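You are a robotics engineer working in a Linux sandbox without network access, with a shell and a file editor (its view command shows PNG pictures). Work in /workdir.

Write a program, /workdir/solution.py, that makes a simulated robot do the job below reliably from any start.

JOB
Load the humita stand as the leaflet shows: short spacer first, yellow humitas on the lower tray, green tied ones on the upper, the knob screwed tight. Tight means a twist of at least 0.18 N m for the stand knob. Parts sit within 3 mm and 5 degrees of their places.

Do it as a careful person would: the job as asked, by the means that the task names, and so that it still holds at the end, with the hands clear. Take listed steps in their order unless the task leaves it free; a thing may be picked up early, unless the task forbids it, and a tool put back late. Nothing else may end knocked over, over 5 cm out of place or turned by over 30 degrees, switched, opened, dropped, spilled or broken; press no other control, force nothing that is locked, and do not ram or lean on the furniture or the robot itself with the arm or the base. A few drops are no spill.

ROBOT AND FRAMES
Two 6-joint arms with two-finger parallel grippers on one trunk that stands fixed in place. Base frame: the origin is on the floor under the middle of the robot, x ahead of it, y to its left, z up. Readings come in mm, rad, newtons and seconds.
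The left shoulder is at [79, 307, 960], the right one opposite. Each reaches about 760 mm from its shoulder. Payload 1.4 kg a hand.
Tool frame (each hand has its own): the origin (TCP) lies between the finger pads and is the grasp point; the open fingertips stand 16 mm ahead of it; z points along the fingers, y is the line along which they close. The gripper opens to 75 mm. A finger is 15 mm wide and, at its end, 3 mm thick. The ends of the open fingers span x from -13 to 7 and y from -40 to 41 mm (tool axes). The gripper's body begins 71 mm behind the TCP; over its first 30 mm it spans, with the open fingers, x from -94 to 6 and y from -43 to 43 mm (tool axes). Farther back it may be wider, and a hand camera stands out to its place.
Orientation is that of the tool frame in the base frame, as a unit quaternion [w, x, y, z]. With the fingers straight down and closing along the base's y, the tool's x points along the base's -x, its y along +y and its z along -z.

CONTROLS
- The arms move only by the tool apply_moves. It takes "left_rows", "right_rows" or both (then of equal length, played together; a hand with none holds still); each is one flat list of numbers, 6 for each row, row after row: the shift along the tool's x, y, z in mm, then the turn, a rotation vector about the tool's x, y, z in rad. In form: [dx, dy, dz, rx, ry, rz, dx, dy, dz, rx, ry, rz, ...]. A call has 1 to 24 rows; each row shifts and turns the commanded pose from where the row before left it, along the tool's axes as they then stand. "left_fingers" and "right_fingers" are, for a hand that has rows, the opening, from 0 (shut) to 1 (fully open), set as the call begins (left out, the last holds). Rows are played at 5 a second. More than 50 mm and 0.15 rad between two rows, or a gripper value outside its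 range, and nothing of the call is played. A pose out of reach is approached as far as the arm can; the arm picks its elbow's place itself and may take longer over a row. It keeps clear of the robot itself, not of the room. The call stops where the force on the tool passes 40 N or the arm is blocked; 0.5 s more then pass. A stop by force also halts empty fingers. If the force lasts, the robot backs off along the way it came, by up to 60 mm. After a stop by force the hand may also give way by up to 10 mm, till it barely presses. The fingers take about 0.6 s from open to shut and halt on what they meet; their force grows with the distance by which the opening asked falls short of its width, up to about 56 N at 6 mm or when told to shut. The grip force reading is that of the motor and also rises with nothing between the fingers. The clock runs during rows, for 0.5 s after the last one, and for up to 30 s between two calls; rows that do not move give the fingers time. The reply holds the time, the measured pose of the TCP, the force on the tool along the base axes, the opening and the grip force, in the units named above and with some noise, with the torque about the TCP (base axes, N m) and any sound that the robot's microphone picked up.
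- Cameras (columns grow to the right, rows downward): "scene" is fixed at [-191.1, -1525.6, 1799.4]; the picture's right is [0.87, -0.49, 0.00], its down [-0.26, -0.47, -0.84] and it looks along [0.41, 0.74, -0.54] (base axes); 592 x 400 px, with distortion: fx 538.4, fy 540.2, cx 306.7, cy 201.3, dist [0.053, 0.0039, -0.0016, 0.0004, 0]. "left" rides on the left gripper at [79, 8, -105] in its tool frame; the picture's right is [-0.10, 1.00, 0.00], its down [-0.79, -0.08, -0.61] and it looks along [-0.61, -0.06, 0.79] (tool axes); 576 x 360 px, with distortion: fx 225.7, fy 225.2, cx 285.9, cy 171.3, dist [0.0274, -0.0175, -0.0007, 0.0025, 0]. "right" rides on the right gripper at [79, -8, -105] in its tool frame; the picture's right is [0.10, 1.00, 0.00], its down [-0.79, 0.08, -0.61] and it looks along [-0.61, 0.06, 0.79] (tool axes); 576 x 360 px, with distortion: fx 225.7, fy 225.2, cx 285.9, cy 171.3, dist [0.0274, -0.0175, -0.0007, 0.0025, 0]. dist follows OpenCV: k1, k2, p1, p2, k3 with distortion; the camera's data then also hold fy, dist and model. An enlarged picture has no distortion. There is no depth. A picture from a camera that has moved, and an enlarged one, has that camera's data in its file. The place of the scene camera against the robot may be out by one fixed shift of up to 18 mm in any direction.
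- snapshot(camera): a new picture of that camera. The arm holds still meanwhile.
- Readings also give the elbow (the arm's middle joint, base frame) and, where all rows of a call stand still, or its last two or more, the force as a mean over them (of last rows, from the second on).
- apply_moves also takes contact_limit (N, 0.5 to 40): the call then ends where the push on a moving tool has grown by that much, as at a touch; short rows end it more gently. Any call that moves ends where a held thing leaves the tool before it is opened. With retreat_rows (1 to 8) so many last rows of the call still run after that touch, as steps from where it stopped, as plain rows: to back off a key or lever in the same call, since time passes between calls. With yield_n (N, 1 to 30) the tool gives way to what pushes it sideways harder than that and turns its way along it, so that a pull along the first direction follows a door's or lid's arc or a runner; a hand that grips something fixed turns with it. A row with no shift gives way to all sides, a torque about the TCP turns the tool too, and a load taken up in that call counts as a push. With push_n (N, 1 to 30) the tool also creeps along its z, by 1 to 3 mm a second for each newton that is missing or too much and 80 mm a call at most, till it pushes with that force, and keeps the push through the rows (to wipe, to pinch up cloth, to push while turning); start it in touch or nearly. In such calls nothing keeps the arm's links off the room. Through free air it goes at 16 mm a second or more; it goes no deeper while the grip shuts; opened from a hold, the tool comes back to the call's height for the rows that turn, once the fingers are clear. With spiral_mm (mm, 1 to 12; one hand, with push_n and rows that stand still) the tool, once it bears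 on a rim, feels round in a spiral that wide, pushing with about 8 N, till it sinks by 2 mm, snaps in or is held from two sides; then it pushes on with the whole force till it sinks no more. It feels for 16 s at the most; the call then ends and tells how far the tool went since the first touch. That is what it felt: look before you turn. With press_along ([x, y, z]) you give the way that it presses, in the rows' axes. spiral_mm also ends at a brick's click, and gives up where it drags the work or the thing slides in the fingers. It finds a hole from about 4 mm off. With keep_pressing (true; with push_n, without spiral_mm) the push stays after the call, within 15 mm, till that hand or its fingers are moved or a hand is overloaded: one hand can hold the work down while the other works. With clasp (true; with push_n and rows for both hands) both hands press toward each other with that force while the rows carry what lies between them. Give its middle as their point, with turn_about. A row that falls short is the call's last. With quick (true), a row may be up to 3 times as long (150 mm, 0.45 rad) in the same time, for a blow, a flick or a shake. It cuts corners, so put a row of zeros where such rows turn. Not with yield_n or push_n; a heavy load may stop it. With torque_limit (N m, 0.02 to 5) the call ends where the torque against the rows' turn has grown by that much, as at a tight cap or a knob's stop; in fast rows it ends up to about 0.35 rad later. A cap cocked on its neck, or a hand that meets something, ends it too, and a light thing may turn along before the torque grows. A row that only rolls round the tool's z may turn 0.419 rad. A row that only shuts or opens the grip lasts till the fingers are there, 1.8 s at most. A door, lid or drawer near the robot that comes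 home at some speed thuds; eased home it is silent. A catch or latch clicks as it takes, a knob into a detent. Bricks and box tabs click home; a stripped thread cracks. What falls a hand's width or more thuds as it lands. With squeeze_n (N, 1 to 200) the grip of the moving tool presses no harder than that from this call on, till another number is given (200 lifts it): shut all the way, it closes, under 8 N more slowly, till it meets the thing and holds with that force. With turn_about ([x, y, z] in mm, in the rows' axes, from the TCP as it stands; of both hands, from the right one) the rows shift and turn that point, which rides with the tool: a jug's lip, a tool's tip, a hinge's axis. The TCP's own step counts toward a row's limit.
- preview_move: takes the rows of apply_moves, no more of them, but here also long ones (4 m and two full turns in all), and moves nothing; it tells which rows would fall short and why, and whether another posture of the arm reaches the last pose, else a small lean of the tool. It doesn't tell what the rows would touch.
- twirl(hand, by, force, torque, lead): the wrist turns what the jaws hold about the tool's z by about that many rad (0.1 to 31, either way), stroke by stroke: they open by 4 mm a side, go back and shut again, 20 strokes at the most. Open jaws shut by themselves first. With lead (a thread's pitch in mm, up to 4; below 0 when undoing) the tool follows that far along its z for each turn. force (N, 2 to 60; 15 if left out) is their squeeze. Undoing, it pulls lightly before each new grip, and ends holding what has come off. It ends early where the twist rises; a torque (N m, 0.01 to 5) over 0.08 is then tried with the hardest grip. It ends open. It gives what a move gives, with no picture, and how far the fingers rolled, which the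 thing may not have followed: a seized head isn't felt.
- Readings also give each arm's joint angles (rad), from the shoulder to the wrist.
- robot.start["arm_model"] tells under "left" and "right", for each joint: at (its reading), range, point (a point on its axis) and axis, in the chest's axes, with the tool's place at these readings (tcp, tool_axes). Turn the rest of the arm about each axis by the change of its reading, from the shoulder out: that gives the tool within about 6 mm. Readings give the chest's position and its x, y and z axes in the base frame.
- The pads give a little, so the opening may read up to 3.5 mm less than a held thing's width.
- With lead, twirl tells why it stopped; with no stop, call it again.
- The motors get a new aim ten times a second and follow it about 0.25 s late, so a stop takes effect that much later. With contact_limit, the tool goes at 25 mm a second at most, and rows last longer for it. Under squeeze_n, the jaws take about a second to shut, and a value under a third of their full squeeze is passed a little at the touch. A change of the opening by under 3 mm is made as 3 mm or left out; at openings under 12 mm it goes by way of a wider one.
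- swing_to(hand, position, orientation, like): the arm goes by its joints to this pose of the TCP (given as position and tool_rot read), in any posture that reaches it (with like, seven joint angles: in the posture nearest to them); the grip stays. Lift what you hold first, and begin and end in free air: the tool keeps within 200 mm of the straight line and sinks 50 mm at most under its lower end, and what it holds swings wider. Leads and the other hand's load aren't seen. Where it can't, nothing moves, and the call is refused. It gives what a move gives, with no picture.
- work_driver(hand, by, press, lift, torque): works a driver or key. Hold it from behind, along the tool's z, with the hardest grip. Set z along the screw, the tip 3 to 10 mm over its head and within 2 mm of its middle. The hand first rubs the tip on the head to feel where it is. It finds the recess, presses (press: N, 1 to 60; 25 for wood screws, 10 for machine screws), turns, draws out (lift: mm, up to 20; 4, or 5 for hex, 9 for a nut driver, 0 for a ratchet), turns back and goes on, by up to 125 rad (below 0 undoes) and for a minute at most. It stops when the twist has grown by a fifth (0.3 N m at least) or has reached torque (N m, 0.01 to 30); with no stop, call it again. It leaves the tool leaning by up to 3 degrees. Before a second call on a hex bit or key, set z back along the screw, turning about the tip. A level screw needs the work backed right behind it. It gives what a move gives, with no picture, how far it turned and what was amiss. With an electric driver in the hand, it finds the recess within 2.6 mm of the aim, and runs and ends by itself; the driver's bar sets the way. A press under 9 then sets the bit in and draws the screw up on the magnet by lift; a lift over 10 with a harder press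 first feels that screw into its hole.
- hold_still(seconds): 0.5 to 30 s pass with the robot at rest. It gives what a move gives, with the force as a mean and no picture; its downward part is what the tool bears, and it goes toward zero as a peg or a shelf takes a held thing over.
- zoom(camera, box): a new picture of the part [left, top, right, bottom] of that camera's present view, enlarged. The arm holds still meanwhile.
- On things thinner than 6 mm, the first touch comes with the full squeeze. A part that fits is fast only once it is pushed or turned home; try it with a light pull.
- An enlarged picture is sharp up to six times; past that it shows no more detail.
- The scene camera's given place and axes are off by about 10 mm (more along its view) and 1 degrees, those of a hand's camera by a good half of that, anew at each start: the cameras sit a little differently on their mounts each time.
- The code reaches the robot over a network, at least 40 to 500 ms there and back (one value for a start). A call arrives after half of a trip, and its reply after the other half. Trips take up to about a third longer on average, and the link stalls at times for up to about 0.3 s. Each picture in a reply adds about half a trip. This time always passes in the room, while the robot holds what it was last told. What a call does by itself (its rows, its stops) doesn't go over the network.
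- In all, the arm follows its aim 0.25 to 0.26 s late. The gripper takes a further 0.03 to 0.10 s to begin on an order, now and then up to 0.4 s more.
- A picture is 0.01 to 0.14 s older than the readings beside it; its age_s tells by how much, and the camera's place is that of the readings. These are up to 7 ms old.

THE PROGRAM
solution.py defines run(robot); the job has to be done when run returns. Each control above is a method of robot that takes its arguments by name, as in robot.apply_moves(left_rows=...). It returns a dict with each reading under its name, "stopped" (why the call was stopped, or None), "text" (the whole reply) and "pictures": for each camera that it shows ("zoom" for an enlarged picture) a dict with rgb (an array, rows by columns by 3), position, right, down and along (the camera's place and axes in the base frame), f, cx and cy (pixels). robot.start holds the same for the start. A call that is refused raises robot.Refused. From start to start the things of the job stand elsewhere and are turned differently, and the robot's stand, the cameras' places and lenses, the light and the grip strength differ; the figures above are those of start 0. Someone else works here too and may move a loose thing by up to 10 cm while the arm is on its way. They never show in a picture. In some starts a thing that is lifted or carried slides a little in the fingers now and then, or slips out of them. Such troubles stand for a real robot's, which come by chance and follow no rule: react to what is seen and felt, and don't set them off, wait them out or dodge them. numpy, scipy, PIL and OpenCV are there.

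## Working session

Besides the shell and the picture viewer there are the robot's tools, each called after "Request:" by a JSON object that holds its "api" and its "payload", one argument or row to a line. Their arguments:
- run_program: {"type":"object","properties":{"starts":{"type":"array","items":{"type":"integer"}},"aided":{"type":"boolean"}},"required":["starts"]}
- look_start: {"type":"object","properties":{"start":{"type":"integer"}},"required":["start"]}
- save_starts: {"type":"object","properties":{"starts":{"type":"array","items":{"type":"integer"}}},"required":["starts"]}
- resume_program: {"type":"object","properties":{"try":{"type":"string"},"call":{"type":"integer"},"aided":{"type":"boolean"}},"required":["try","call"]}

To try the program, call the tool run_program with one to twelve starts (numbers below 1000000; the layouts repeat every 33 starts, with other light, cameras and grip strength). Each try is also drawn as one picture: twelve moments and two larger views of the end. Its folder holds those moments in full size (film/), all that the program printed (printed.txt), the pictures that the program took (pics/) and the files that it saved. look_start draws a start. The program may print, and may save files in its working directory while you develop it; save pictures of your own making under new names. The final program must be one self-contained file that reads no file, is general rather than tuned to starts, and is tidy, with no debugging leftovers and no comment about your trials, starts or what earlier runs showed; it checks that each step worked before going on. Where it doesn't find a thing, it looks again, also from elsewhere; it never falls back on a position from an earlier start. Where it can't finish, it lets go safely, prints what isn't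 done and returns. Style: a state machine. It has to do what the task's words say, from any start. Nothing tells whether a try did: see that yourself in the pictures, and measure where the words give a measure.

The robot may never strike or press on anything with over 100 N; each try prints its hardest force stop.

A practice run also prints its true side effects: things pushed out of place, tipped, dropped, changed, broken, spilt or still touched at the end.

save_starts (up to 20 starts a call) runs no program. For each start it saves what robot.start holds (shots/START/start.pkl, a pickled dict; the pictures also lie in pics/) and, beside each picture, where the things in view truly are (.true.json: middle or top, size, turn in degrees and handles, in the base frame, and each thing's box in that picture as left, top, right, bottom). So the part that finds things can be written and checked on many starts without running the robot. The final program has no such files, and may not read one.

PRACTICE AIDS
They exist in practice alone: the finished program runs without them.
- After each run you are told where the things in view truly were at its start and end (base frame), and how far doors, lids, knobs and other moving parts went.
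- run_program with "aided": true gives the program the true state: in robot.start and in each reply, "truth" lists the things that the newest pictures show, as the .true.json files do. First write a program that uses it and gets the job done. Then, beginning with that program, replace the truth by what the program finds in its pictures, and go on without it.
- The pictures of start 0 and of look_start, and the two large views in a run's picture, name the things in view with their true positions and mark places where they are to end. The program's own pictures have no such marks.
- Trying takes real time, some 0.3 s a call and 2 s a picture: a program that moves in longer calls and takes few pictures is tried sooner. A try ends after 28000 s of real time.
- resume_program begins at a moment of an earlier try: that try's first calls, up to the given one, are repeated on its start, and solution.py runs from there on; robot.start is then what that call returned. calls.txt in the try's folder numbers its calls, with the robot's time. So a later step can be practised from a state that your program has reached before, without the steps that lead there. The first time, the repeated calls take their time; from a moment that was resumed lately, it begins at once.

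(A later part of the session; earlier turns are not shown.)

View /workdir/dev/s.png

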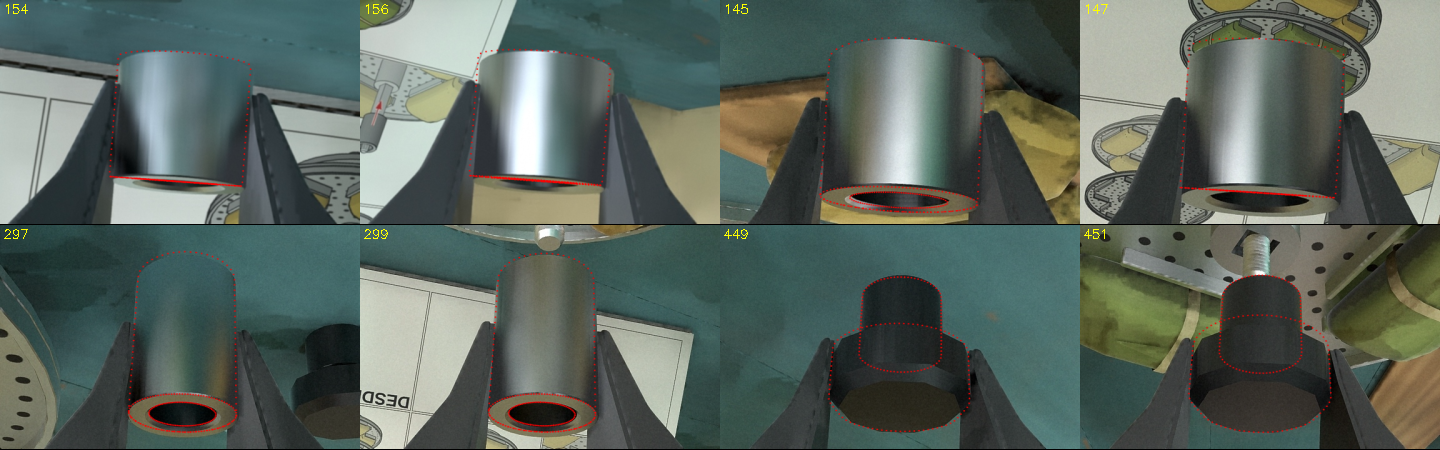

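```bash
cd /workdir && ls src dev && wc -l src/* && cat src/p1* src/p2*
```

```text
dev:
a10.py
a11.py
a12.py
a13.py
a14.py
a15.py
a16.py
a17.py
a18.py
a19.py
a2.py
a20.py
a21.py
a22.py
a23.py
a24.py
a25.py
a3.py
a4.py
a5.py
a6.py
a7.py
a8.py
a9.py
base.py
build.sh
cal.pkl
e1.py
e2.py
e3.py
e4.py
e5.py
e6.py
e6base.py
e7.py
e8.py
e9.py
geo.py
harness.py
lib.py
m0.png
m1.png
mont.py
pl.sh
pl1.txt
pl2.txt
plan.py
pr.py
s.png
sheet.py
sub.py
top.py
tp.py
tr.py
tt.py
v.py
x.py

src:
p1_geometry.py
p2_arm.py
p3_views.py
p4_world.py
p5_seeing.py
p6_planning.py
p7_eyes.py
p8_hands.py
p9_job.py
  153 src/p1_geometry.py
  259 src/p2_arm.py
  201 src/p3_views.py
  212 src/p4_world.py
  305 src/p5_seeing.py
  352 src/p6_planning.py
  186 src/p7_eyes.py
  149 src/p8_hands.py
   76 src/p9_job.py
 1893 total
"""Load the humita stand: short spacer, tray, yellow humitas, long spacer, tray, green humitas, knob.

Lengths are in mm, angles in rad, forces in N. Poses are 4 x 4 matrices in the base frame.
"""
import collections
import copy
import itertools

import cv2
import numpy as np
from scipy.optimize import least_squares
from scipy.spatial import cKDTree
from scipy.spatial.transform import Rotation

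# ---------------------------------------------------------------- poses

deg = np.radians
norm = np.linalg.norm
UP = np.array([0.0, 0.0, 1.0])


def pose(position=(0, 0, 0), turn=(0, 0, 0)):
    """Pose from a position and a rotation vector."""
    T = np.eye(4)
    T[:3, :3] = cv2.Rodrigues(np.array(turn, float))[0]
    T[:3, 3] = position
    return T


def shift(x=0.0, y=0.0, z=0.0):
    T = np.zeros(np.broadcast(x, y, z).shape + (4, 4)) + np.eye(4)
    T[..., 0, 3], T[..., 1, 3], T[..., 2, 3] = x, y, z
    return T


def spin(axis, angle):
    """Turn about the x (0), y (1) or z (2) axis; the angle may be an array."""
    T = np.zeros(np.shape(angle) + (4, 4)) + np.eye(4)
    i, j = (axis + 1) % 3, (axis + 2) % 3
    T[..., i, i] = T[..., j, j] = np.cos(angle)
    T[..., j, i] = np.sin(angle)
    T[..., i, j] = -np.sin(angle)
    return T


def inv(T):
    return np.linalg.inv(T)


def apply(T, points):
    return np.asarray(points, float) @ np.swapaxes(T[..., :3, :3], -1, -2) + (
        T[..., None, :3, 3] if T.ndim > 2 else T[:3, 3])


def turn_of(T):
    return Rotation.from_matrix(T[..., :3, :3]).as_rotvec()


def yaw_of(T):
    return np.arctan2(T[..., 1, 0] - T[..., 0, 1], T[..., 0, 0] + T[..., 1, 1])


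def tilt_of(T):
    return np.arccos(np.clip(T[..., 2, 2], -1, 1))


def upright(x, y, z, yaw=0.0):
    return shift(x, y, z) @ spin(2, yaw)


def pointing(azimuth, tilt):
    """Tool orientation: fingers down, leaning by tilt toward the azimuth, closing level."""
    return spin(2, azimuth) @ spin(1, np.pi - np.asarray(tilt))


def heading(vector):
    return np.arctan2(vector[..., 1], vector[..., 0])


def wrap(angle, period=2 * np.pi):
    return (angle + period / 2) % period - period / 2


def ring(radius, z=0.0, count=48):
    a = np.arange(count) * 2 * np.pi / count
    return np.c_[radius * np.cos(a), radius * np.sin(a), np.full(count, z)]


def grid(*axes):
    """All combinations of the axes' values, as one flat array for each axis."""
    return [g.ravel() for g in np.meshgrid(*axes, indexing='ij')]


# ---------------------------------------------------------------- kinematics
# Joints: azimuth, shoulder, elbow, wrist pitch, wrist yaw, roll; the same signs on both arms.

SIGN = {'left': 1, 'right': -1}
UPPER, FORE, WRIST, ELBOW_BEND = 264.0, 252.25, 74.0, 0.24
WRIST_IN_TOOL = np.array([-44.04, 0.0, -166.3])
Q_MIN = np.array([-2.0, -1.2, 0.55, -1.5, -1.45, -2.02])
Q_MAX = np.array([2.0, 1.95, 2.8, 1.49, 1.45, 2.0])
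COMMAND_MIN, COMMAND_MAX = Q_MIN - (0, 0, 0.22, 0.03, 0.05, 0.03), Q_MAX + (0, 0.05, 0.1, 0.03, 0.05, 0.04)


def shoulder(side):
    return np.array([60.0, 300.0 * SIGN[side], 960.0])


def chain(side, q):
    """Frames of the six joints and of the tool."""
    q = np.moveaxis(np.asarray(q, float), -1, 0)
    frames = [shift(*shoulder(side)) @ spin(2, q[0])]
    frames.append(frames[-1] @ shift(x=20) @ spin(1, q[1]))
    frames.append(frames[-1] @ shift(z=UPPER) @ spin(1, q[2] - ELBOW_BEND))
    frames.append(frames[-1] @ shift(z=FORE) @ spin(1, q[3] + ELBOW_BEND))
    frames.append(frames[-1] @ shift(z=WRIST) @ spin(0, q[4]))
    frames.append(frames[-1] @ spin(2, q[5]))
    return frames + [frames[-1] @ shift(*-WRIST_IN_TOOL)]


def forward(side, q):
    return chain(side, q)[-1]


def inverse(side, T):
    """Joints for a tool pose; a pose beyond reach gives an elbow angle below its range."""
    w = T[..., :3, 3] + T[..., :3, :3] @ WRIST_IN_TOOL - shoulder(side)
    azimuth = np.arctan2(w[..., 1], w[..., 0])
    M = spin(2, -azimuth) @ T
    pitch = np.arctan2(M[..., 0, 2], M[..., 2, 2]) % (2 * np.pi)
    r = np.hypot(w[..., 0], w[..., 1]) - 20 - WRIST * np.sin(pitch)
    z = w[..., 2] - WRIST * np.cos(pitch)
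    c = (r * r + z * z - UPPER ** 2 - FORE ** 2) / (2 * UPPER * FORE)
    bend = np.where(c > 1, 1 - c - 1.0, np.arccos(np.clip(c, -1, 1)))
    lift = np.arctan2(r, z) - np.arctan2(FORE * np.sin(bend), UPPER + FORE * np.cos(bend))
    return np.stack([azimuth, lift, bend + ELBOW_BEND, pitch - lift - bend - ELBOW_BEND,
                     -np.arcsin(np.clip(M[..., 1, 2], -1, 1)), np.arctan2(M[..., 1, 0], M[..., 1, 1])], -1)


def jacobian(side, q, point=(0, 0, 0)):
    """Shift (rows 0-2) of a point of the tool, and turn (rows 3-5), for each joint's motion."""
    frames = chain(side, q)
    tip = frames[-1][..., :3, :3] @ np.array(point, float) + frames[-1][..., :3, 3]
    axes = [F[..., :3, k] for F, k in zip(frames, (2, 1, 1, 1, 0, 2))]
    return np.stack([np.concatenate([np.cross(a, tip - F[..., :3, 3]), a], -1)
                     for F, a in zip(frames, axes)], -1)


def joint_room(q):
    """Least distance of the joints from the ends of their ranges."""
    return np.minimum(q - Q_MIN, Q_MAX - q).min(-1)


# ---------------------------------------------------------------- the arm's true pose

CAMERA_MOUNT = {'left': pose((79.3, 7.7, -104.2), (-0.496, -0.548, 1.602)),
                'right': pose((79.1, -7.7, -104.0), (-0.533, -0.484, 1.4155))}
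STIFFNESS = np.array([80, 80, 80, 10, 10, 10.0])                 # N m / rad
FRICTION = np.array([5.5, 7, 7.5, 10.8, 11, 10.5]) * 1e-3        # lag of a moving joint without load
FRICTION_GROWTH = np.array([0, 1.7, 1.7, 8, 8, 0]) * 1e-3        # and for each N m that it bears
DROOP = np.array([0, 3.4, 3.3, -1, 0, 0]) * 1e-3
BACKLASH = np.array([2.7, 1.5, 0.8, 1.4, 1.8, 0.9]) * 1e-3
MOST_SAG = 62.0                                                  # a greater lead of the command counts as a blocked arm
MID_POSTURE = np.array([0, 0.7, 1.3, 0.9, 0, 0])


class Calibration:
    """How the true tool and camera poses follow from an arm's joint readings."""

    PARTS = dict(base_turn=[0.015] * 3, base_shift=[15.0] * 3, mount_turn=[0.012] * 3,
                 mount_shift=[4.0] * 3, offset=[1e-4] + [0.045] * 5, gain=[0.005] * 5 + [0.001],
                 sag=[1e-6, 0.001, 0.001, 0.01, 0.01, 0.003], backlash=[0.0005] * 6)
    SPREAD = np.concatenate(list(PARTS.values()))

    def __init__(self, side, x=None):
        self.side = side
        self.x = np.zeros(len(self.SPREAD)) if x is None else x
        ends = np.cumsum([len(v) for v in self.PARTS.values()])
        self.part = dict(zip(self.PARTS, np.split(self.x * self.SPREAD, ends[:-1])))
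        centre = shoulder(side) + (400, 0, -150)
        self.base = pose(centre + self.part['base_shift'], self.part['base_turn']) @ shift(*-centre)
        self.mount = pose(self.part['mount_shift'], self.part['mount_turn']) @ CAMERA_MOUNT[side]

    def torque(self, q):
        """Rough torque of the arm's own weight at each joint."""
        hand = -0.009 * jacobian(self.side, q, (-34, 0, -96))[..., 2, :]
        fore = 2.5 * np.sin(q[..., 1] + q[..., 2] - ELBOW_BEND)
        hand[..., 1] += fore + 6.2 * np.sin(q[..., 1])
        hand[..., 2] += fore
        return hand

    def error(self, q, torque, play):
        p = self.part
        return (p['offset'] + p['gain'] * (q - MID_POSTURE) + p['sag'] * torque
                - (BACKLASH + p['backlash']) * play)

    def tool(self, q, play=0.0, torque=None):
        torque = self.torque(q) if torque is None else torque
        return self.base @ forward(self.side, q + self.error(q, torque, play))

    def joints(self, T, play=0.0):
        """Joint readings at which the tool truly has pose T."""
        true = inverse(self.side, inv(self.base) @ T)
        q = true - self.part['offset']
        return true - self.error(q, self.torque(q), play)


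# ---------------------------------------------------------------- moving an arm

class Trouble(Exception):
    """A step did not work out as it should."""


def play_after(play, path):
    """Where the joints sit in their backlash once they have gone this way."""
    for step in np.diff(path, axis=0):
        play = np.clip(play + step / np.maximum(BACKLASH, 0.002), -1, 1)
    return play


class Arm:
    """Joint-space control of one soft arm, with its friction and the sag under a load made good."""

    def __init__(self, robot, side):
        self.robot, self.side = robot, side
        self.cal = Calibration(side)
        self.q = None
        self.play = np.zeros(6)             # where each joint sits in its backlash, -1 to 1
        self.weight = 0.0                   # of what the hand holds
        self.push = np.zeros(3)             # the force that the hand is to exert besides
        self.held = None
        self.opening = 75.0
        self.samples, self.table_colour = [], None      # pictures of the table, and its colour in them
        self.read(robot.start)
        self.command = self.q.copy()
        self.anchored = False               # whether the robot's own aim is known to equal the command

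    def read(self, reply):
        side, s = self.side, SIGN[self.side]
        j = reply[side + '_joint angles']
        q = np.array([-s * j[0], j[1], j[3], j[4], -s * (j[5] - np.pi / 2), -s * j[6]])
        J = jacobian(side, q)[:3]
        miss = reply[side + '_position'] - forward(side, q)[:3, 3]
        q += J.T @ np.linalg.solve(J @ J.T + 200.0 ** 2 * np.eye(3), miss)
        if self.q is not None:
            self.play = play_after(self.play, [self.q, q])
        self.q = q
        self.force = np.array(reply[side + '_contact_force'])
        self.moment = np.array(reply[side + '_moment'])
        self.width = reply[side + '_gripper_width']
        self.clock = reply['clock']
        self.reply = reply

    @property
    def tool(self):
        return self.cal.tool(self.q, self.play)

    def load(self, q):
        """Torque at each joint from the push, and from as much of the held weight as the arm can bear."""
        J = jacobian(self.side, q)[..., :3, :] * 1e-3
        give = norm(J @ (J[..., 2, :] / STIFFNESS)[..., None], axis=-2) * 1e3
        return -np.minimum(self.weight, MOST_SAG / give) * J[..., 2, :] - self.push @ J

    def sag(self, q):
        """What the command needs beyond the joints' angles to hold them there, friction apart."""
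        return -self.load(q) / STIFFNESS - DROOP

    def friction(self, q):
        return FRICTION + FRICTION_GROWTH * np.abs(self.cal.torque(q) + self.load(q))

    @property
    def lag(self):
        """How far the command is ahead of the joints, beyond what the load explains."""
        return self.command - self.q - self.sag(self.q)

    def anchor(self):
        """Give the arm an absolute aim, so that the commanded pose is known from here on."""
        aim, s = np.clip(self.q + self.sag(self.q), COMMAND_MIN, COMMAND_MAX), SIGN[self.side]
        T = forward(self.side, aim)
        x, y, z, w = Rotation.from_matrix(T[:3, :3]).as_quat().tolist()
        like = np.array([-s * aim[0], aim[1], 0, aim[2], aim[3], np.pi / 2 - s * aim[4], -s * aim[5]])
        try:
            self.read(self.robot.swing_to(hand=self.side, position=T[:3, 3].tolist(),
                                          orientation=[w, x, y, z], like=like.tolist()))
        except self.robot.Refused:
            return
        self.command, self.anchored = aim, not self.reply['stopped']

    def send(self, commands, wait=0, opening=None, **options):
        """Play joint commands as rows. Returns why the arm did not get through them, or None."""
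        if not self.anchored:
            self.anchor()
        steps = []
        for q in np.clip(np.reshape(commands, (-1, 6)), COMMAND_MIN, COMMAND_MAX):
            before = steps[-1] if steps else self.command
            move = inv(forward(self.side, before)) @ forward(self.side, q)
            count = int(max(norm(move[:3, 3]) / 44, norm(turn_of(move)) / 0.135)) + 1
            steps += [before + (q - before) * k / count for k in range(1, count + 1)]
        steps += [steps[-1] if steps else self.command] * wait
        if opening is not None:
            self.opening = opening
            options[self.side + '_fingers'] = float(np.clip(opening / 75, 0, 1))
        for part in np.array_split(steps, (len(steps) + 23) // 24):
            poses = forward(self.side, np.vstack([self.command, part]))
            moves = inv(poses[:-1]) @ poses[1:]
            rows = np.round(np.c_[moves[:, :3, 3], turn_of(moves)], 7)
            self.read(self.robot.apply_moves(**{self.side + '_rows': rows.ravel().tolist()}, **options))
            self.command = part[-1]
            why = self.reply['stopped'] or next((key for key in self.reply if 'out of reach' in key), None)
            if why:
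                self.command, self.anchored = self.q.copy(), False
                return why
        return None

    def commands(self, rows):
        """Commands that draw the joints, against their friction, through these angles."""
        lead, last, commands = self.lag, self.q.copy(), []
        for q, sag, friction in zip(rows, self.sag(rows), self.friction(rows)):
            moved = np.abs(q - last) > 0.0015
            lead = np.where(moved, 0.95 * friction * np.sign(q - last), lead)
            last = np.where(moved, q, last)
            commands.append(last + lead + sag)
        return commands

    def follow(self, waypoints, speed=200.0, wait=0, **options):
        """Move through joint waypoints, starting and ending gently."""
        if not self.anchored:
            self.anchor()
        path = np.vstack([self.q, waypoints])
        fine = np.vstack([np.linspace(a, b, 6, endpoint=False) for a, b in zip(path, path[1:])] + [path[-1]])
        length = np.r_[0, np.cumsum(np.maximum(norm(np.diff(forward(self.side, fine)[:, :3, 3], axis=0), axis=1),
                                               norm(np.diff(fine, axis=0), axis=1) * 200) + 1e-6)]
        count = int(length[-1] / (speed / 5)) + 1
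        weights = np.ones(count + 2 * (count > 1))
        weights[0], weights[-1] = 0.6, 0.25
        weights[-2:-1] = 0.6
        marks = np.cumsum(weights) / weights.sum() * length[-1]
        rows = np.stack([np.interp(marks, length, fine[:, j]) for j in range(6)], -1)
        play, why = self.play, self.send(self.commands(rows), wait, **options)
        if not why:
            self.play = play_after(play, np.vstack([path[0], rows + np.outer(marks / marks[-1], self.q - rows[-1])]))
        return why

    def through(self, poses):
        """Joint waypoints for a series of tool poses that begins near the present one."""
        q = self.cal.joints(poses, self.play)
        return self.cal.joints(poses, np.clip(self.play + (q - self.q) / np.maximum(2 * BACKLASH, 0.004), -1, 1))

    def glide(self, T, speed=60.0, wait=0, **options):
        """Move the tool in a straight line."""
        start = self.tool
        turn, way = turn_of(inv(start) @ T), T[:3, 3] - start[:3, 3]
        count = int(max(norm(way) / 12, norm(turn) / 0.1)) + 1
        path = self.through(np.array([shift(*way * k / count) @ start @ pose(turn=turn * k / count)
                                      for k in range(1, count + 1)]))
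        if joint_room(path).min() < -0.17:
            raise Trouble('a pose is out of reach')
        why = self.follow(path, speed, wait, **options)
        if why and 'out of reach' in why:
            why = self.follow(path[norm(path - self.q, axis=1).argmin():], speed, wait, **options)
        self.check_hold()
        if why and 'out of reach' not in why:
            raise Trouble('the %s arm was stopped: %s' % (self.side, why))

    def miss(self, T, point=(0, 0, 0)):
        """How far a point of the tool is from where it would be at pose T."""
        return norm(apply(T, point) - apply(self.tool, point))

    def settle(self, T, level=0.8, height=1.5, turn=deg(1.0), point=(0, 0, 0), tries=6):
        """Correct the tool's pose till a point of it is within the tolerances. True on success."""
        scale = 1 / np.array([level, level, height, turn, turn, turn])
        boost = np.zeros(6)
        for attempt in range(tries + 1):
            now = self.tool
            miss = np.r_[apply(T, point) - apply(now, point), turn_of(T @ inv(now))] * scale
            if max(norm(miss[:2]), abs(miss[2]), norm(miss[3:])) < 1:
                return True
            if attempt < tries:
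                lag, friction, before = self.lag, self.friction(self.q), self.q.copy()
                step = self.best_step(jacobian(self.side, self.q, point) * scale[:, None], miss, lag)
                way = np.sign(step)
                slack = np.where(way * lag > 0.5 * friction, 0.5, 1) * np.maximum(0, 0.85 * friction - way * lag)
                step += way * BACKLASH * (1 - way * self.play)
                most = 1.5 * friction + 0.008
                self.send([self.q + step + self.sag(self.q) + np.clip(lag + way * (slack + boost), -most, most)], wait=1)
                stuck = (way != 0) & (way * (self.q - before) < 0.3 * np.abs(step))
                boost = np.where(stuck, boost + 0.08 * friction, 0)
        return False

    @staticmethod
    def best_step(J, miss, lag):
        """Joint step that promises the least miss, given that each joint that moves is a little off."""
        best, best_cost = np.zeros(6), np.inf
        for use in np.array(list(itertools.product((False, True), repeat=6))[1:]):
            step = np.zeros(6)
            step[use] = np.linalg.lstsq(J[:, use], miss, rcond=None)[0]
            doubt = np.where(step * lag > 0, 0.0014, 0.0024) * use
            cost = norm(J @ step - miss) ** 2 + norm(J * doubt) ** 2
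            if cost < best_cost:
                best, best_cost = step, cost
        return best

    def rest(self, rows=2, **options):
        return self.send([], rows, **options)

    def check_hold(self):
        """Raise Trouble if the fingers are no longer as far apart as the held thing is wide."""
        if self.held and self.width < 0.6 * GRIPS[self.held.kind].width:
            kind, self.held, self.weight = self.held.kind, None, 0.0
            raise Trouble('the %s is not in the hand' % kind)
```

```bash
cd /workdir && cat src/p3* src/p4*
```

```text
# ---------------------------------------------------------------- pictures

HAND_PICTURE = (576, 360)


class View:
    """One undistorted picture, with the arm's state when it was taken."""

    def __init__(self, picture, arm=None):
        self.rgb = np.asarray(picture['rgb'])
        self.f, self.centre = picture['f'], np.array([picture['cx'], picture['cy']])
        self.size = np.array(self.rgb.shape[1::-1])
        self.arm, self.layers, self.screens = arm, {}, []       # screens: convex clouds that bar the view
        self.given = shift(*picture['position'])
        U, _, V = np.linalg.svd(np.array([picture['right'], picture['down'], picture['along']]).T)
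        self.given[:3, :3] = U @ V
        if arm:
            self.q = inverse(arm.side, self.given @ inv(CAMERA_MOUNT[arm.side]))
            self.play = np.clip(arm.play + (self.q - arm.q) / 0.004, -1, 1)
            self.width = arm.width
        self.update()

    def update(self):
        """Take over the arm's newest calibration."""
        if self.arm:
            self.tool = self.arm.cal.tool(self.q, self.play)
            self.camera = self.tool @ self.arm.cal.mount
        else:
            self.camera = self.given
        self.eye = self.camera[:3, 3]

    def depth(self, points):
        return (np.asarray(points, float) - self.eye) @ self.camera[:3, 2]

    def project(self, points):
        p = (np.asarray(points, float) - self.eye) @ self.camera[:3, :3]
        return self.centre + self.f * p[..., :2] / np.maximum(p[..., 2:], 1.0)

    def sharpness(self, points):
        """Pixels a millimetre on level ground at these points."""
        far = norm(points - self.eye, axis=-1)
        return self.f / far * np.sqrt(np.abs(self.eye[2] - points[..., 2]) / far)

    def flatten(self, image, plane, xs, ys, fill=0):
        """The image as it lies on the z = 0 plane of a pose; rows are ys, columns xs."""
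        X, Y = np.meshgrid(xs, ys)
        uv = self.project(apply(plane, np.stack([X, Y, 0 * X], -1))).astype('f4')
        return cv2.remap(image, uv[..., 0], uv[..., 1], cv2.INTER_LINEAR, borderValue=fill)


def photograph(arm, points=None):
    """A picture from the hand's camera, enlarged round the given points."""
    size = np.array(HAND_PICTURE)
    centre, half = size / 2, size / 2
    if points is not None:
        lens = arm.robot.start['pictures'][arm.side]
        p = apply(inv(arm.tool @ arm.cal.mount), points)
        uv = np.clip(lens['f'] * p[:, :2] / np.maximum(p[:, 2:], 1) + (lens['cx'], lens['cy']), 0, size)
        half = size / 2 * np.clip((np.ptp(uv, axis=0) / size).max(), 1 / 6, 1)
        centre = np.clip((uv.min(0) + uv.max(0)) / 2, half, size - half)
    box = np.round(np.r_[centre - half, centre + half]).astype(int)
    return View(arm.robot.zoom(camera=arm.side, box=box.tolist())['pictures']['zoom'], arm)


# ---------------------------------------------------------------- the trays' holes as a marker

TABLE = 740.0
TRAY_FLOOR = 3.3
HOLES = np.vstack([ring(12.0 * k, TRAY_FLOOR, n) for k, n in enumerate((12, 16, 24, 28, 36, 40, 48, 56), 2)])
HOLE_RADIUS = norm(HOLES[:, :2], axis=1)


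def dark_spots(view, plane):
    """Centres of small dark spots on a plane, and a map of the nearness to one (1 mm a cell)."""
    cell, blur = 0.5, 3.0
    axis = np.arange(-175, 175, cell)
    grey = view.flatten(view.rgb.astype('f4').mean(2), plane, axis, axis)
    smooth = cv2.GaussianBlur(np.log(grey + 8), (0, 0), blur)
    xx, yy, xy = (cv2.Sobel(smooth, cv2.CV_32F, *order) / 4 for order in ((2, 0), (0, 2), (1, 1)))
    pit = ((xx + yy) / 2 - np.hypot((xx - yy) / 2, xy)) * blur ** 2
    peaks = (pit == cv2.dilate(pit, np.ones((9, 9)))) & (pit > 0.05)
    peaks[[0, -1]] = peaks[:, [0, -1]] = False
    y, x = np.nonzero(peaks)

    def between(a, b, c):
        return np.clip(0.5 * (a - c) / (a - 2 * b + c - 1e-9), -1, 1)

    spots = np.c_[axis[x] + cell * between(pit[y, x - 1], pit[y, x], pit[y, x + 1]),
                  axis[y] + cell * between(pit[y - 1, x], pit[y, x], pit[y + 1, x])]
    away = cv2.distanceTransform((~peaks).astype('u1'), cv2.DIST_L2, 5) * cell
    return spots, np.exp(-(away[::2, ::2] / 2.2) ** 2)


def match_holes(spots, nearness, span, scales):
    """Pair the spots with the pattern of holes: (holes found, their spots, the homography)."""
    middle, guesses = len(nearness) // 2, []
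    inner = HOLES[HOLE_RADIUS < (61 if len(scales) > 1 else 97), :2]
    for scale, yaw in zip(*grid(scales, deg(np.arange(-45, 45, 3 if len(scales) > 1 else 1.5)))):
        A = scale * spin(2, yaw)[:2, :2]
        votes = sum(nearness[y - span:y + span, x - span:x + span]
                    for x, y in np.round(inner @ A.T).astype(int) + middle)
        y, x = np.unravel_index(votes.argmax(), votes.shape)
        guesses.append((votes.max(), np.block([[A, np.array([[x - span], [y - span]])], [0, 0, 1]])))
    tree, best = cKDTree(spots), (np.zeros(0, int), None, None)
    for _, H in sorted(guesses, key=lambda g: -g[0])[:20]:
        for reach, tolerance in ((49, 4), (61, 3), (73, 3), (85, 2.5), (97, 2), (109, 1.5), (109, 1)):
            holes = HOLES[HOLE_RADIUS < reach, :2]
            away, index = tree.query(cv2.perspectiveTransform(holes[None], H)[0])
            found = np.nonzero(away < tolerance)[0]
            if len(found) < 14:
                continue
            if reach < 70:
                H[:2] = np.linalg.lstsq(np.c_[holes[found], np.ones(len(found))], spots[index[found]], rcond=None)[0].T
            else:
                better = cv2.findHomography(holes[found], spots[index[found]])[0]
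                H = H if better is None else better
        if len(found) > len(best[0]):
            best = (found, spots[index[found]], H)
    return best


def find_tray(view, guess, span=12, least=45):
    """A tray's pose from its holes, and how many were seen; its yaw is the one nearest the guess."""
    plane = guess @ shift(z=TRAY_FLOOR)
    spots, nearness = dark_spots(view, plane)
    if len(spots) < least:
        return None, 0
    found, seen, H = match_holes(spots, nearness, span, (0.93, 1, 1.07) if span > 20 else (1,))
    if len(found) < max(least, 0.4 * (norm(spots, axis=1) < 110).sum()):
        return None, 0
    rays = apply(inv(view.camera) @ plane, np.c_[seen, np.zeros(len(seen))])
    start = guess @ upright(H[0, 2], H[1, 2], 0, np.arctan2(H[1, 0] - H[0, 1], H[0, 0] + H[1, 1]))

    def misses(x):
        p = apply(inv(view.camera) @ start @ pose(x[:3], x[3:] / 100), HOLES[found])
        return (p[:, :2] - rays[:, :2] / rays[:, 2:] * p[:, 2:]).ravel()

    fit = least_squares(misses, np.zeros(6), loss='soft_l1', f_scale=0.1)
    if np.median(np.abs(fit.fun)) > 0.22:
        return None, 0
    return start @ pose(fit.x[:3], fit.x[3:] / 100), len(found)


class Calibrator:
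    """Fits both arms' calibrations, and the poses of trays at rest, to the sightings of those trays."""

    def __init__(self, arms):
        self.arms = arms
        self.markers = []       # [pose, whether it lies flat on the table]
        self.sightings = []     # (view, marker's index, its pose in the camera's frame, holes seen)

    def add_marker(self, T, on_table):
        self.markers.append([upright(*T[:2, 3], TABLE, yaw_of(T)) if on_table else T, on_table])
        return len(self.markers) - 1

    def add(self, view, marker, T, count):
        self.sightings.append((view, marker, inv(view.camera) @ T, count))

    def solve(self):
        """Returns the misses of the sightings, in units of what is usual."""
        size, groups = len(Calibration.SPREAD), []
        for arm in self.arms:
            own = [s for s in self.sightings if s[0].arm is arm]
            if own:
                q, seen = np.array([s[0].q for s in own]), np.array([s[2] for s in own])
                doubt = np.sqrt(1 + (norm(seen[:, :3, 3], axis=1) / 400) ** 4 + 40 / np.array([s[3] for s in own]))
                groups.append((arm, q, np.array([s[0].play for s in own]), arm.cal.torque(q),
                               [s[1] for s in own], seen, doubt))
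        free = np.array([(1, 1, 0, 0, 0, 1) if flat else (1,) * 6 for _, flat in self.markers])

        def markers(x):
            moves = x[size * len(groups):].reshape(-1, 6) * free
            return np.array([T @ pose(m[:3], m[3:] / 200) for (T, _), m in zip(self.markers, moves)])

        def misses(x):
            back, parts = inv(markers(x)), []
            for k, (arm, q, play, torque, index, seen, doubt) in enumerate(groups):
                cal = Calibration(arm.side, x[k * size:(k + 1) * size])
                D = back[index] @ cal.tool(q, play, torque) @ cal.mount @ seen
                turn = np.c_[D[:, 2, 1] - D[:, 1, 2], D[:, 0, 2] - D[:, 2, 0], D[:, 1, 0] - D[:, 0, 1]] / 2
                parts.append(np.c_[D[:, :3, 3] / 0.35, turn / 0.0012] / doubt[:, None])
            return np.vstack(parts)

        def cost(x):
            return np.r_[(misses(x) * trust[:, None]).ravel(), x[:size * len(groups)], x[size * len(groups):] * 1e-3]

        x = np.concatenate([g[0].cal.x for g in groups] + [np.zeros(free.size)])
        trust = np.ones(len(self.sightings))
        for _ in range(3):
            r = cost(x)
            J = np.array([cost(x + 1e-4 * e) - r for e in np.eye(len(x))]).T / 1e-4
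            x = x - np.linalg.lstsq(J, r, rcond=None)[0]
            trust = 1 / np.sqrt(1 + (misses(x) ** 2).mean(1) / 6)
        left = misses(x)
        for marker, T in zip(self.markers, markers(x)):
            marker[0] = T
        for k, group in enumerate(groups):
            group[0].cal = Calibration(group[0].side, x[k * size:(k + 1) * size])
        return left


# ---------------------------------------------------------------- things, and the room they take

ROD_TOP = 146.0
HUMITAS = ('yellow humita', 'green humita')
SPACERS = ('short spacer', 'long spacer')
SMALL = HUMITAS + SPACERS + ('knob',)
# Upright prisms with rounded corners: half length, half width, radius, height.
SHAPES = {'foot': [(0, 0, 70, 10), (0, 0, 7.5, ROD_TOP)], 'tray': [(0, 0, 119, 11), (0, 0, 14, 30)],
          'short spacer': [(0, 0, 12, 22)], 'long spacer': [(0, 0, 12, 36)], 'knob': [(0, 0, 18, 33)],
          'yellow humita': [(35, 12, 10, 25)], 'green humita': [(35, 12, 10, 25)], 'board': [(160, 52.5, 0, 6)]}
TABLE_PRISM = (0, 0, 0, 5000, 5000, 0, TABLE)
BODY_PRISMS = [(0, 0, 0, 150, 435, 0, 855), (60, 300, 0, 0, 0, 55, 990), (60, -300, 0, 0, 0, 55, 990)]


class Thing:
    """A loose thing; its pose has the origin in the middle of its underside."""

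    def __init__(self, kind, T):
        self.kind, self.pose = kind, T
        self.height = SHAPES[kind][-1][3]
        self.grasp = None       # the tool's pose in the thing's frame, while it is held
        self.fitted = False     # whether it has its place on the stand
        self.drift = np.zeros(3)        # how far from its aim it ended when it was last put down

    @property
    def xy(self):
        return self.pose[:2, 3]

    def prisms(self, T=None):
        """Rows of x, y, yaw, half length, half width, radius, top."""
        T = self.pose if T is None else T
        return [(T[0, 3], T[1, 3], yaw_of(T), a, b, r, T[2, 3] + h) for a, b, r, h in SHAPES[self.kind]]

    def rim(self, z=0.0, grow=0.0):
        """Points round its footprint, in its own frame."""
        a, b, r, _ = SHAPES[self.kind][0]
        points = ring(r + grow + 1e-3, z, 12 if r < 30 else 36) @ spin(2, 0.01)[:3, :3]
        points[:, :2] += np.sign(points[:, :2]) * (a, b)
        return np.vstack([points, (points + np.roll(points, 1, 0)) / 2]) if a else points

    def underside(self):
        """Spheres (x, y, z, radius) that stand for it while it is carried."""
        rim = self.rim()
        scales = np.arange(1, 0, -20 / norm(rim[0]))
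        points = np.vstack([rim * s for s in scales])
        return np.c_[points, np.zeros(len(points))]


def side_gaps(points, prisms):
    """Level distance of each point (last but one axis) from each prism (last axis); negative inside."""
    p = np.asarray(prisms, 'f4').reshape(-1, 7)
    points = np.asarray(points, 'f4')
    dx, dy = points[..., 0, None] - p[:, 0], points[..., 1, None] - p[:, 1]
    c, s = np.cos(p[:, 2]), np.sin(p[:, 2])
    u, v = np.abs(dx * c + dy * s) - p[:, 3], np.abs(dy * c - dx * s) - p[:, 4]
    return np.hypot(np.maximum(u, 0), np.maximum(v, 0)) + np.minimum(np.maximum(u, v), 0) - p[:, 5]


def gaps(spheres, prisms):
    """Least gap between a set of spheres and each prism."""
    side = side_gaps(spheres, prisms)
    above = spheres[..., 2, None].astype('f4') - np.asarray(prisms, 'f4').reshape(-1, 7)[:, 6]
    apart = np.where((side > 0) & (above > 0), np.hypot(side, above), np.maximum(side, above))
    return (apart - spheres[..., 3, None].astype('f4')).min(-2)


def carry(T, spheres):
    centres = apply(T, spheres[:, :3])
    return np.concatenate([centres, np.broadcast_to(spheres[:, 3:], centres.shape[:-1] + (1,))], -1)


# A finger's cross-sections: z, its edge at -x, its thickness.
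FINGER = np.array([(16, -13, 3), (8, -17, 5), (0, -23, 7), (-10, -31, 10), (-20, -40, 13), (-35, -55, 17),
                   (-50, -70, 21), (-62, -94, 23)], float)


def finger_points(opening, side):
    return np.array([(x, side * (opening / 2 + y), z) for z, back, thick in FINGER
                     for x, y in ((7, 0), (7, thick), ((7 + back) / 2, thick), (back, thick / 2), (back, 0))])


def hand_spheres(side, opening):
    fingers = np.vstack([finger_points(opening, 1), finger_points(opening, -1)])
    body = [(x, y, -78, 15) for x in (-82, -57, -32, -7) for y in (-30, -10, 10, 30)]
    motor = [(-44, 0, z, 30) for z in (-110, -140)]
    camera = [(x, 4 * SIGN[side], -122, 9) for x in (5, 25, 45, 62)] + [(90, 8 * SIGN[side], -121, 19)]
    return np.vstack([np.c_[fingers, np.zeros(len(fingers))], body, motor, camera])


def arm_spheres(side, T, opening):
    """Spheres that cover hand, wrist and forearm at these tool poses."""
    frames = chain(side, inverse(side, T))
    return np.concatenate([carry(T, hand_spheres(side, opening)),
                           carry(frames[4], np.array([(-55, 0, 0, 36), (0, 0, 0, 36), (55, 0, 0, 36)], float)),
                           carry(frames[2], np.array([(0, 0, z, 42) for z in (100, 150, 200, FORE)]))], -2)


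def body_gap(side, q):
    """Gap between the hand and the robot's own body, as the robot reckons it from its readings."""
    return gaps(carry(forward(side, q), hand_spheres(side, 75)[-17:]), BODY_PRISMS).min(-1)


class World:
    """What is known of the table: its things and how far back it is free."""

    def __init__(self, things=(), back=520.0, corners=None):
        self.things, self.back, self.corners = list(things), back, corners

    def changed(self, without=(), plus=()):
        """A world to plan in, with some things taken away and others added."""
        return World([t for t in self.things if t not in without] + list(plus), self.back, self.corners)

    def inside_table(self, points):
        """How far points lie inside the table top's edges."""
        along = np.roll(self.corners, -1, 0) - self.corners
        inward = along[:, ::-1] * (1, -1) / norm(along, axis=1, keepdims=True)
        inward *= np.sign(((self.corners.mean(0) - self.corners) * inward).sum(1, keepdims=True))
        return (points[..., :2] @ inward.T - (self.corners * inward).sum(1)).min(-1)

    def support(self, kind, T):
        """Height at which a thing rests here, and whether it lies aslant on a board's edge."""
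        boards, tray = [b.prisms()[0] for b in self.of('board')], self.top_tray()
        if tray and kind in SMALL and norm(T[:2, 3] - tray.xy) < 112 and T[2, 3] > TABLE + 20:
            return apply(tray.pose, apply(inv(tray.pose), T[:3, 3]) * (1, 1, 0) + TRAY_FLOOR * UP)[2], True
        if kind == 'board' or not boards:
            return TABLE, False
        rim = Thing(kind, T).rim(grow=-4)
        share = (side_gaps(apply(T, np.vstack([rim, 0.6 * rim, 0.3 * rim])), boards).min(-1) < 0).mean()
        if kind not in HUMITAS:
            return TABLE + 6 * (share > 0.5), False
        return TABLE + min(6, 40 * share, 2.5 + 6 * share), 0 < share < 0.7

    def of(self, *kinds):
        return [t for t in self.things if t.kind in kinds]

    def loose(self, *kinds):
        return [t for t in self.of(*kinds) if not t.fitted]

    def on_stand(self):
        return [t for t in self.things if t.fitted or t.kind == 'foot']

    def top_tray(self):
        return max((t for t in self.of('tray') if t.fitted), key=lambda t: t.pose[2, 3], default=None)

    def move_stand(self, T):
        """Give the foot a new pose, and all that it carries with it."""
        move = T @ inv(self.of('foot')[0].pose)
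        for thing in self.on_stand():
            thing.pose = move @ thing.pose

    def prisms(self, without=()):
        room = [TABLE_PRISM, *BODY_PRISMS, (self.back + 525, 0, 0, 500, 2000, 0, TABLE + 70),
                (self.back + 560, 0, 0, 500, 2000, 0, 1500)]
        return room + [p for t in self.things if t not in without for p in t.prisms()]

    def clearance(self, arm, T, opening, without=(), held=None):
        """Least gap between the arm, with what it holds, and everything else."""
        spheres = arm_spheres(arm.side, T, opening)
        if held:
            spheres = np.concatenate([spheres, carry(T @ inv(held.grasp), held.underside())], -2)
        return gaps(spheres, self.prisms(tuple(without) + (held,))).min(-1)

    def raised(self, arm, T, z):
        """T at another height, drawn toward the shoulder as far as the arm needs."""
        inward = (shoulder(arm.side) - T[:3, 3]) * (1, 1, 0)
        poses = shift(*(np.arange(0, 260, 6.0) * inward[:, None] / norm(inward))) @ shift(z=z - T[2, 3]) @ T
        elbow = arm.cal.joints(poses)[:, 2]
        return poses[np.argmax(elbow > min(Q_MIN[2] + 0.1, max(arm.cal.joints(T)[2], Q_MIN[2]) - 0.02))]

    def route(self, arm, T, margin=16.0):
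        """Joint waypoints to T: up, across and down, as low as is safe."""
        start, width = arm.tool, max(arm.width, arm.opening)
        ends = self.clearance(arm, np.array([start, T]), width, held=arm.held)
        across = np.r_[np.zeros(4), np.ones(24), np.zeros(5)][:, None]
        for z in np.arange(min(start[2, 3], T[2, 3]), 1120, 15):
            a, b = self.raised(arm, start, max(z, start[2, 3])), self.raised(arm, T, max(z, T[2, 3]))
            q = arm.cal.joints(np.array([start + (a - start) * k / 5 for k in range(1, 6)]
                                        + [b + (T - b) * k / 5 for k in range(6)]))
            path = np.clip(np.vstack([q[:4], np.linspace(q[4], q[5], 24), q[6:]]), Q_MIN - 0.02, Q_MAX + 0.02)
            poses = arm.cal.tool(path)
            way = norm(poses[:, None, :3, 3] - [start[:3, 3], T[:3, 3]], axis=2)
            need = np.minimum(margin, (ends - 1.5 + 0.5 * way * across).min(1))
            if (self.clearance(arm, poses, width, held=arm.held) > need).all():
                return path
        raise Trouble('no free way for the %s arm' % arm.side)

    def in_sight(self, eye, points, without=()):
        """Share of the points to which no thing bars the view from each eye."""
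        steps = np.linspace(0.03, 0.9, 40)[:, None, None]
        rays = points + steps * (eye[..., None, None, :] - points)
        prisms = np.array([p for t in self.things if t not in without for p in t.prisms()] + BODY_PRISMS)
        return 1 - ((side_gaps(rays, prisms) < 2) & (rays[..., 2:] < prisms[:, 6])).any((-1, -3)).mean(-1)

    def viewpoint(self, arm, target, distance, steep, turn=0.0, without=(), spread=15.0):
        """Tool pose from which the camera sees a point above the fingers, and the cost of that compromise.

        Best is the given distance and elevation, from the side of the shoulder turned by turn."""
        bearing = np.arctan2(*(target - shoulder(arm.side))[1::-1])
        far, rise, side, ahead = grid(distance * np.array([0.8, 1, 1.25, 1.6]), deg(np.arange(20, 81, 10)),
                                      deg(np.arange(-75, 76, 15)), deg([11, 18, 25]))
        turned = pointing(bearing + side, np.pi / 2 - rise - ahead)
        eye = target - far[:, None] * np.c_[np.cos(rise) * np.cos(bearing + side),
                                            np.cos(rise) * np.sin(bearing + side), -np.sin(rise)]
        poses = shift(*(eye - apply(turned, [arm.cal.mount[:3, 3]])[:, 0]).T) @ turned
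        q = arm.cal.joints(poses)
        cost = (np.abs(np.log(far / distance)) * 2 + np.abs(rise - steep) * 2 + np.abs(side - turn) * 1.5
                + np.abs(ahead - deg(18)) + norm(q - arm.q, axis=1) * 0.15 + 100 * (joint_room(q) < 0.05)
                + 100 * (body_gap(arm.side, q) < 15))
        best = np.argsort(cost)[:120]
        cost = (cost[best] + 100 * (self.clearance(arm, poses[best], 75, held=arm.held) < 20)
                + 4 * (1 - self.in_sight(eye[best], target + ring(spread, 0, 6), without)))
        return poses[best[cost.argmin()]], cost.min()
```

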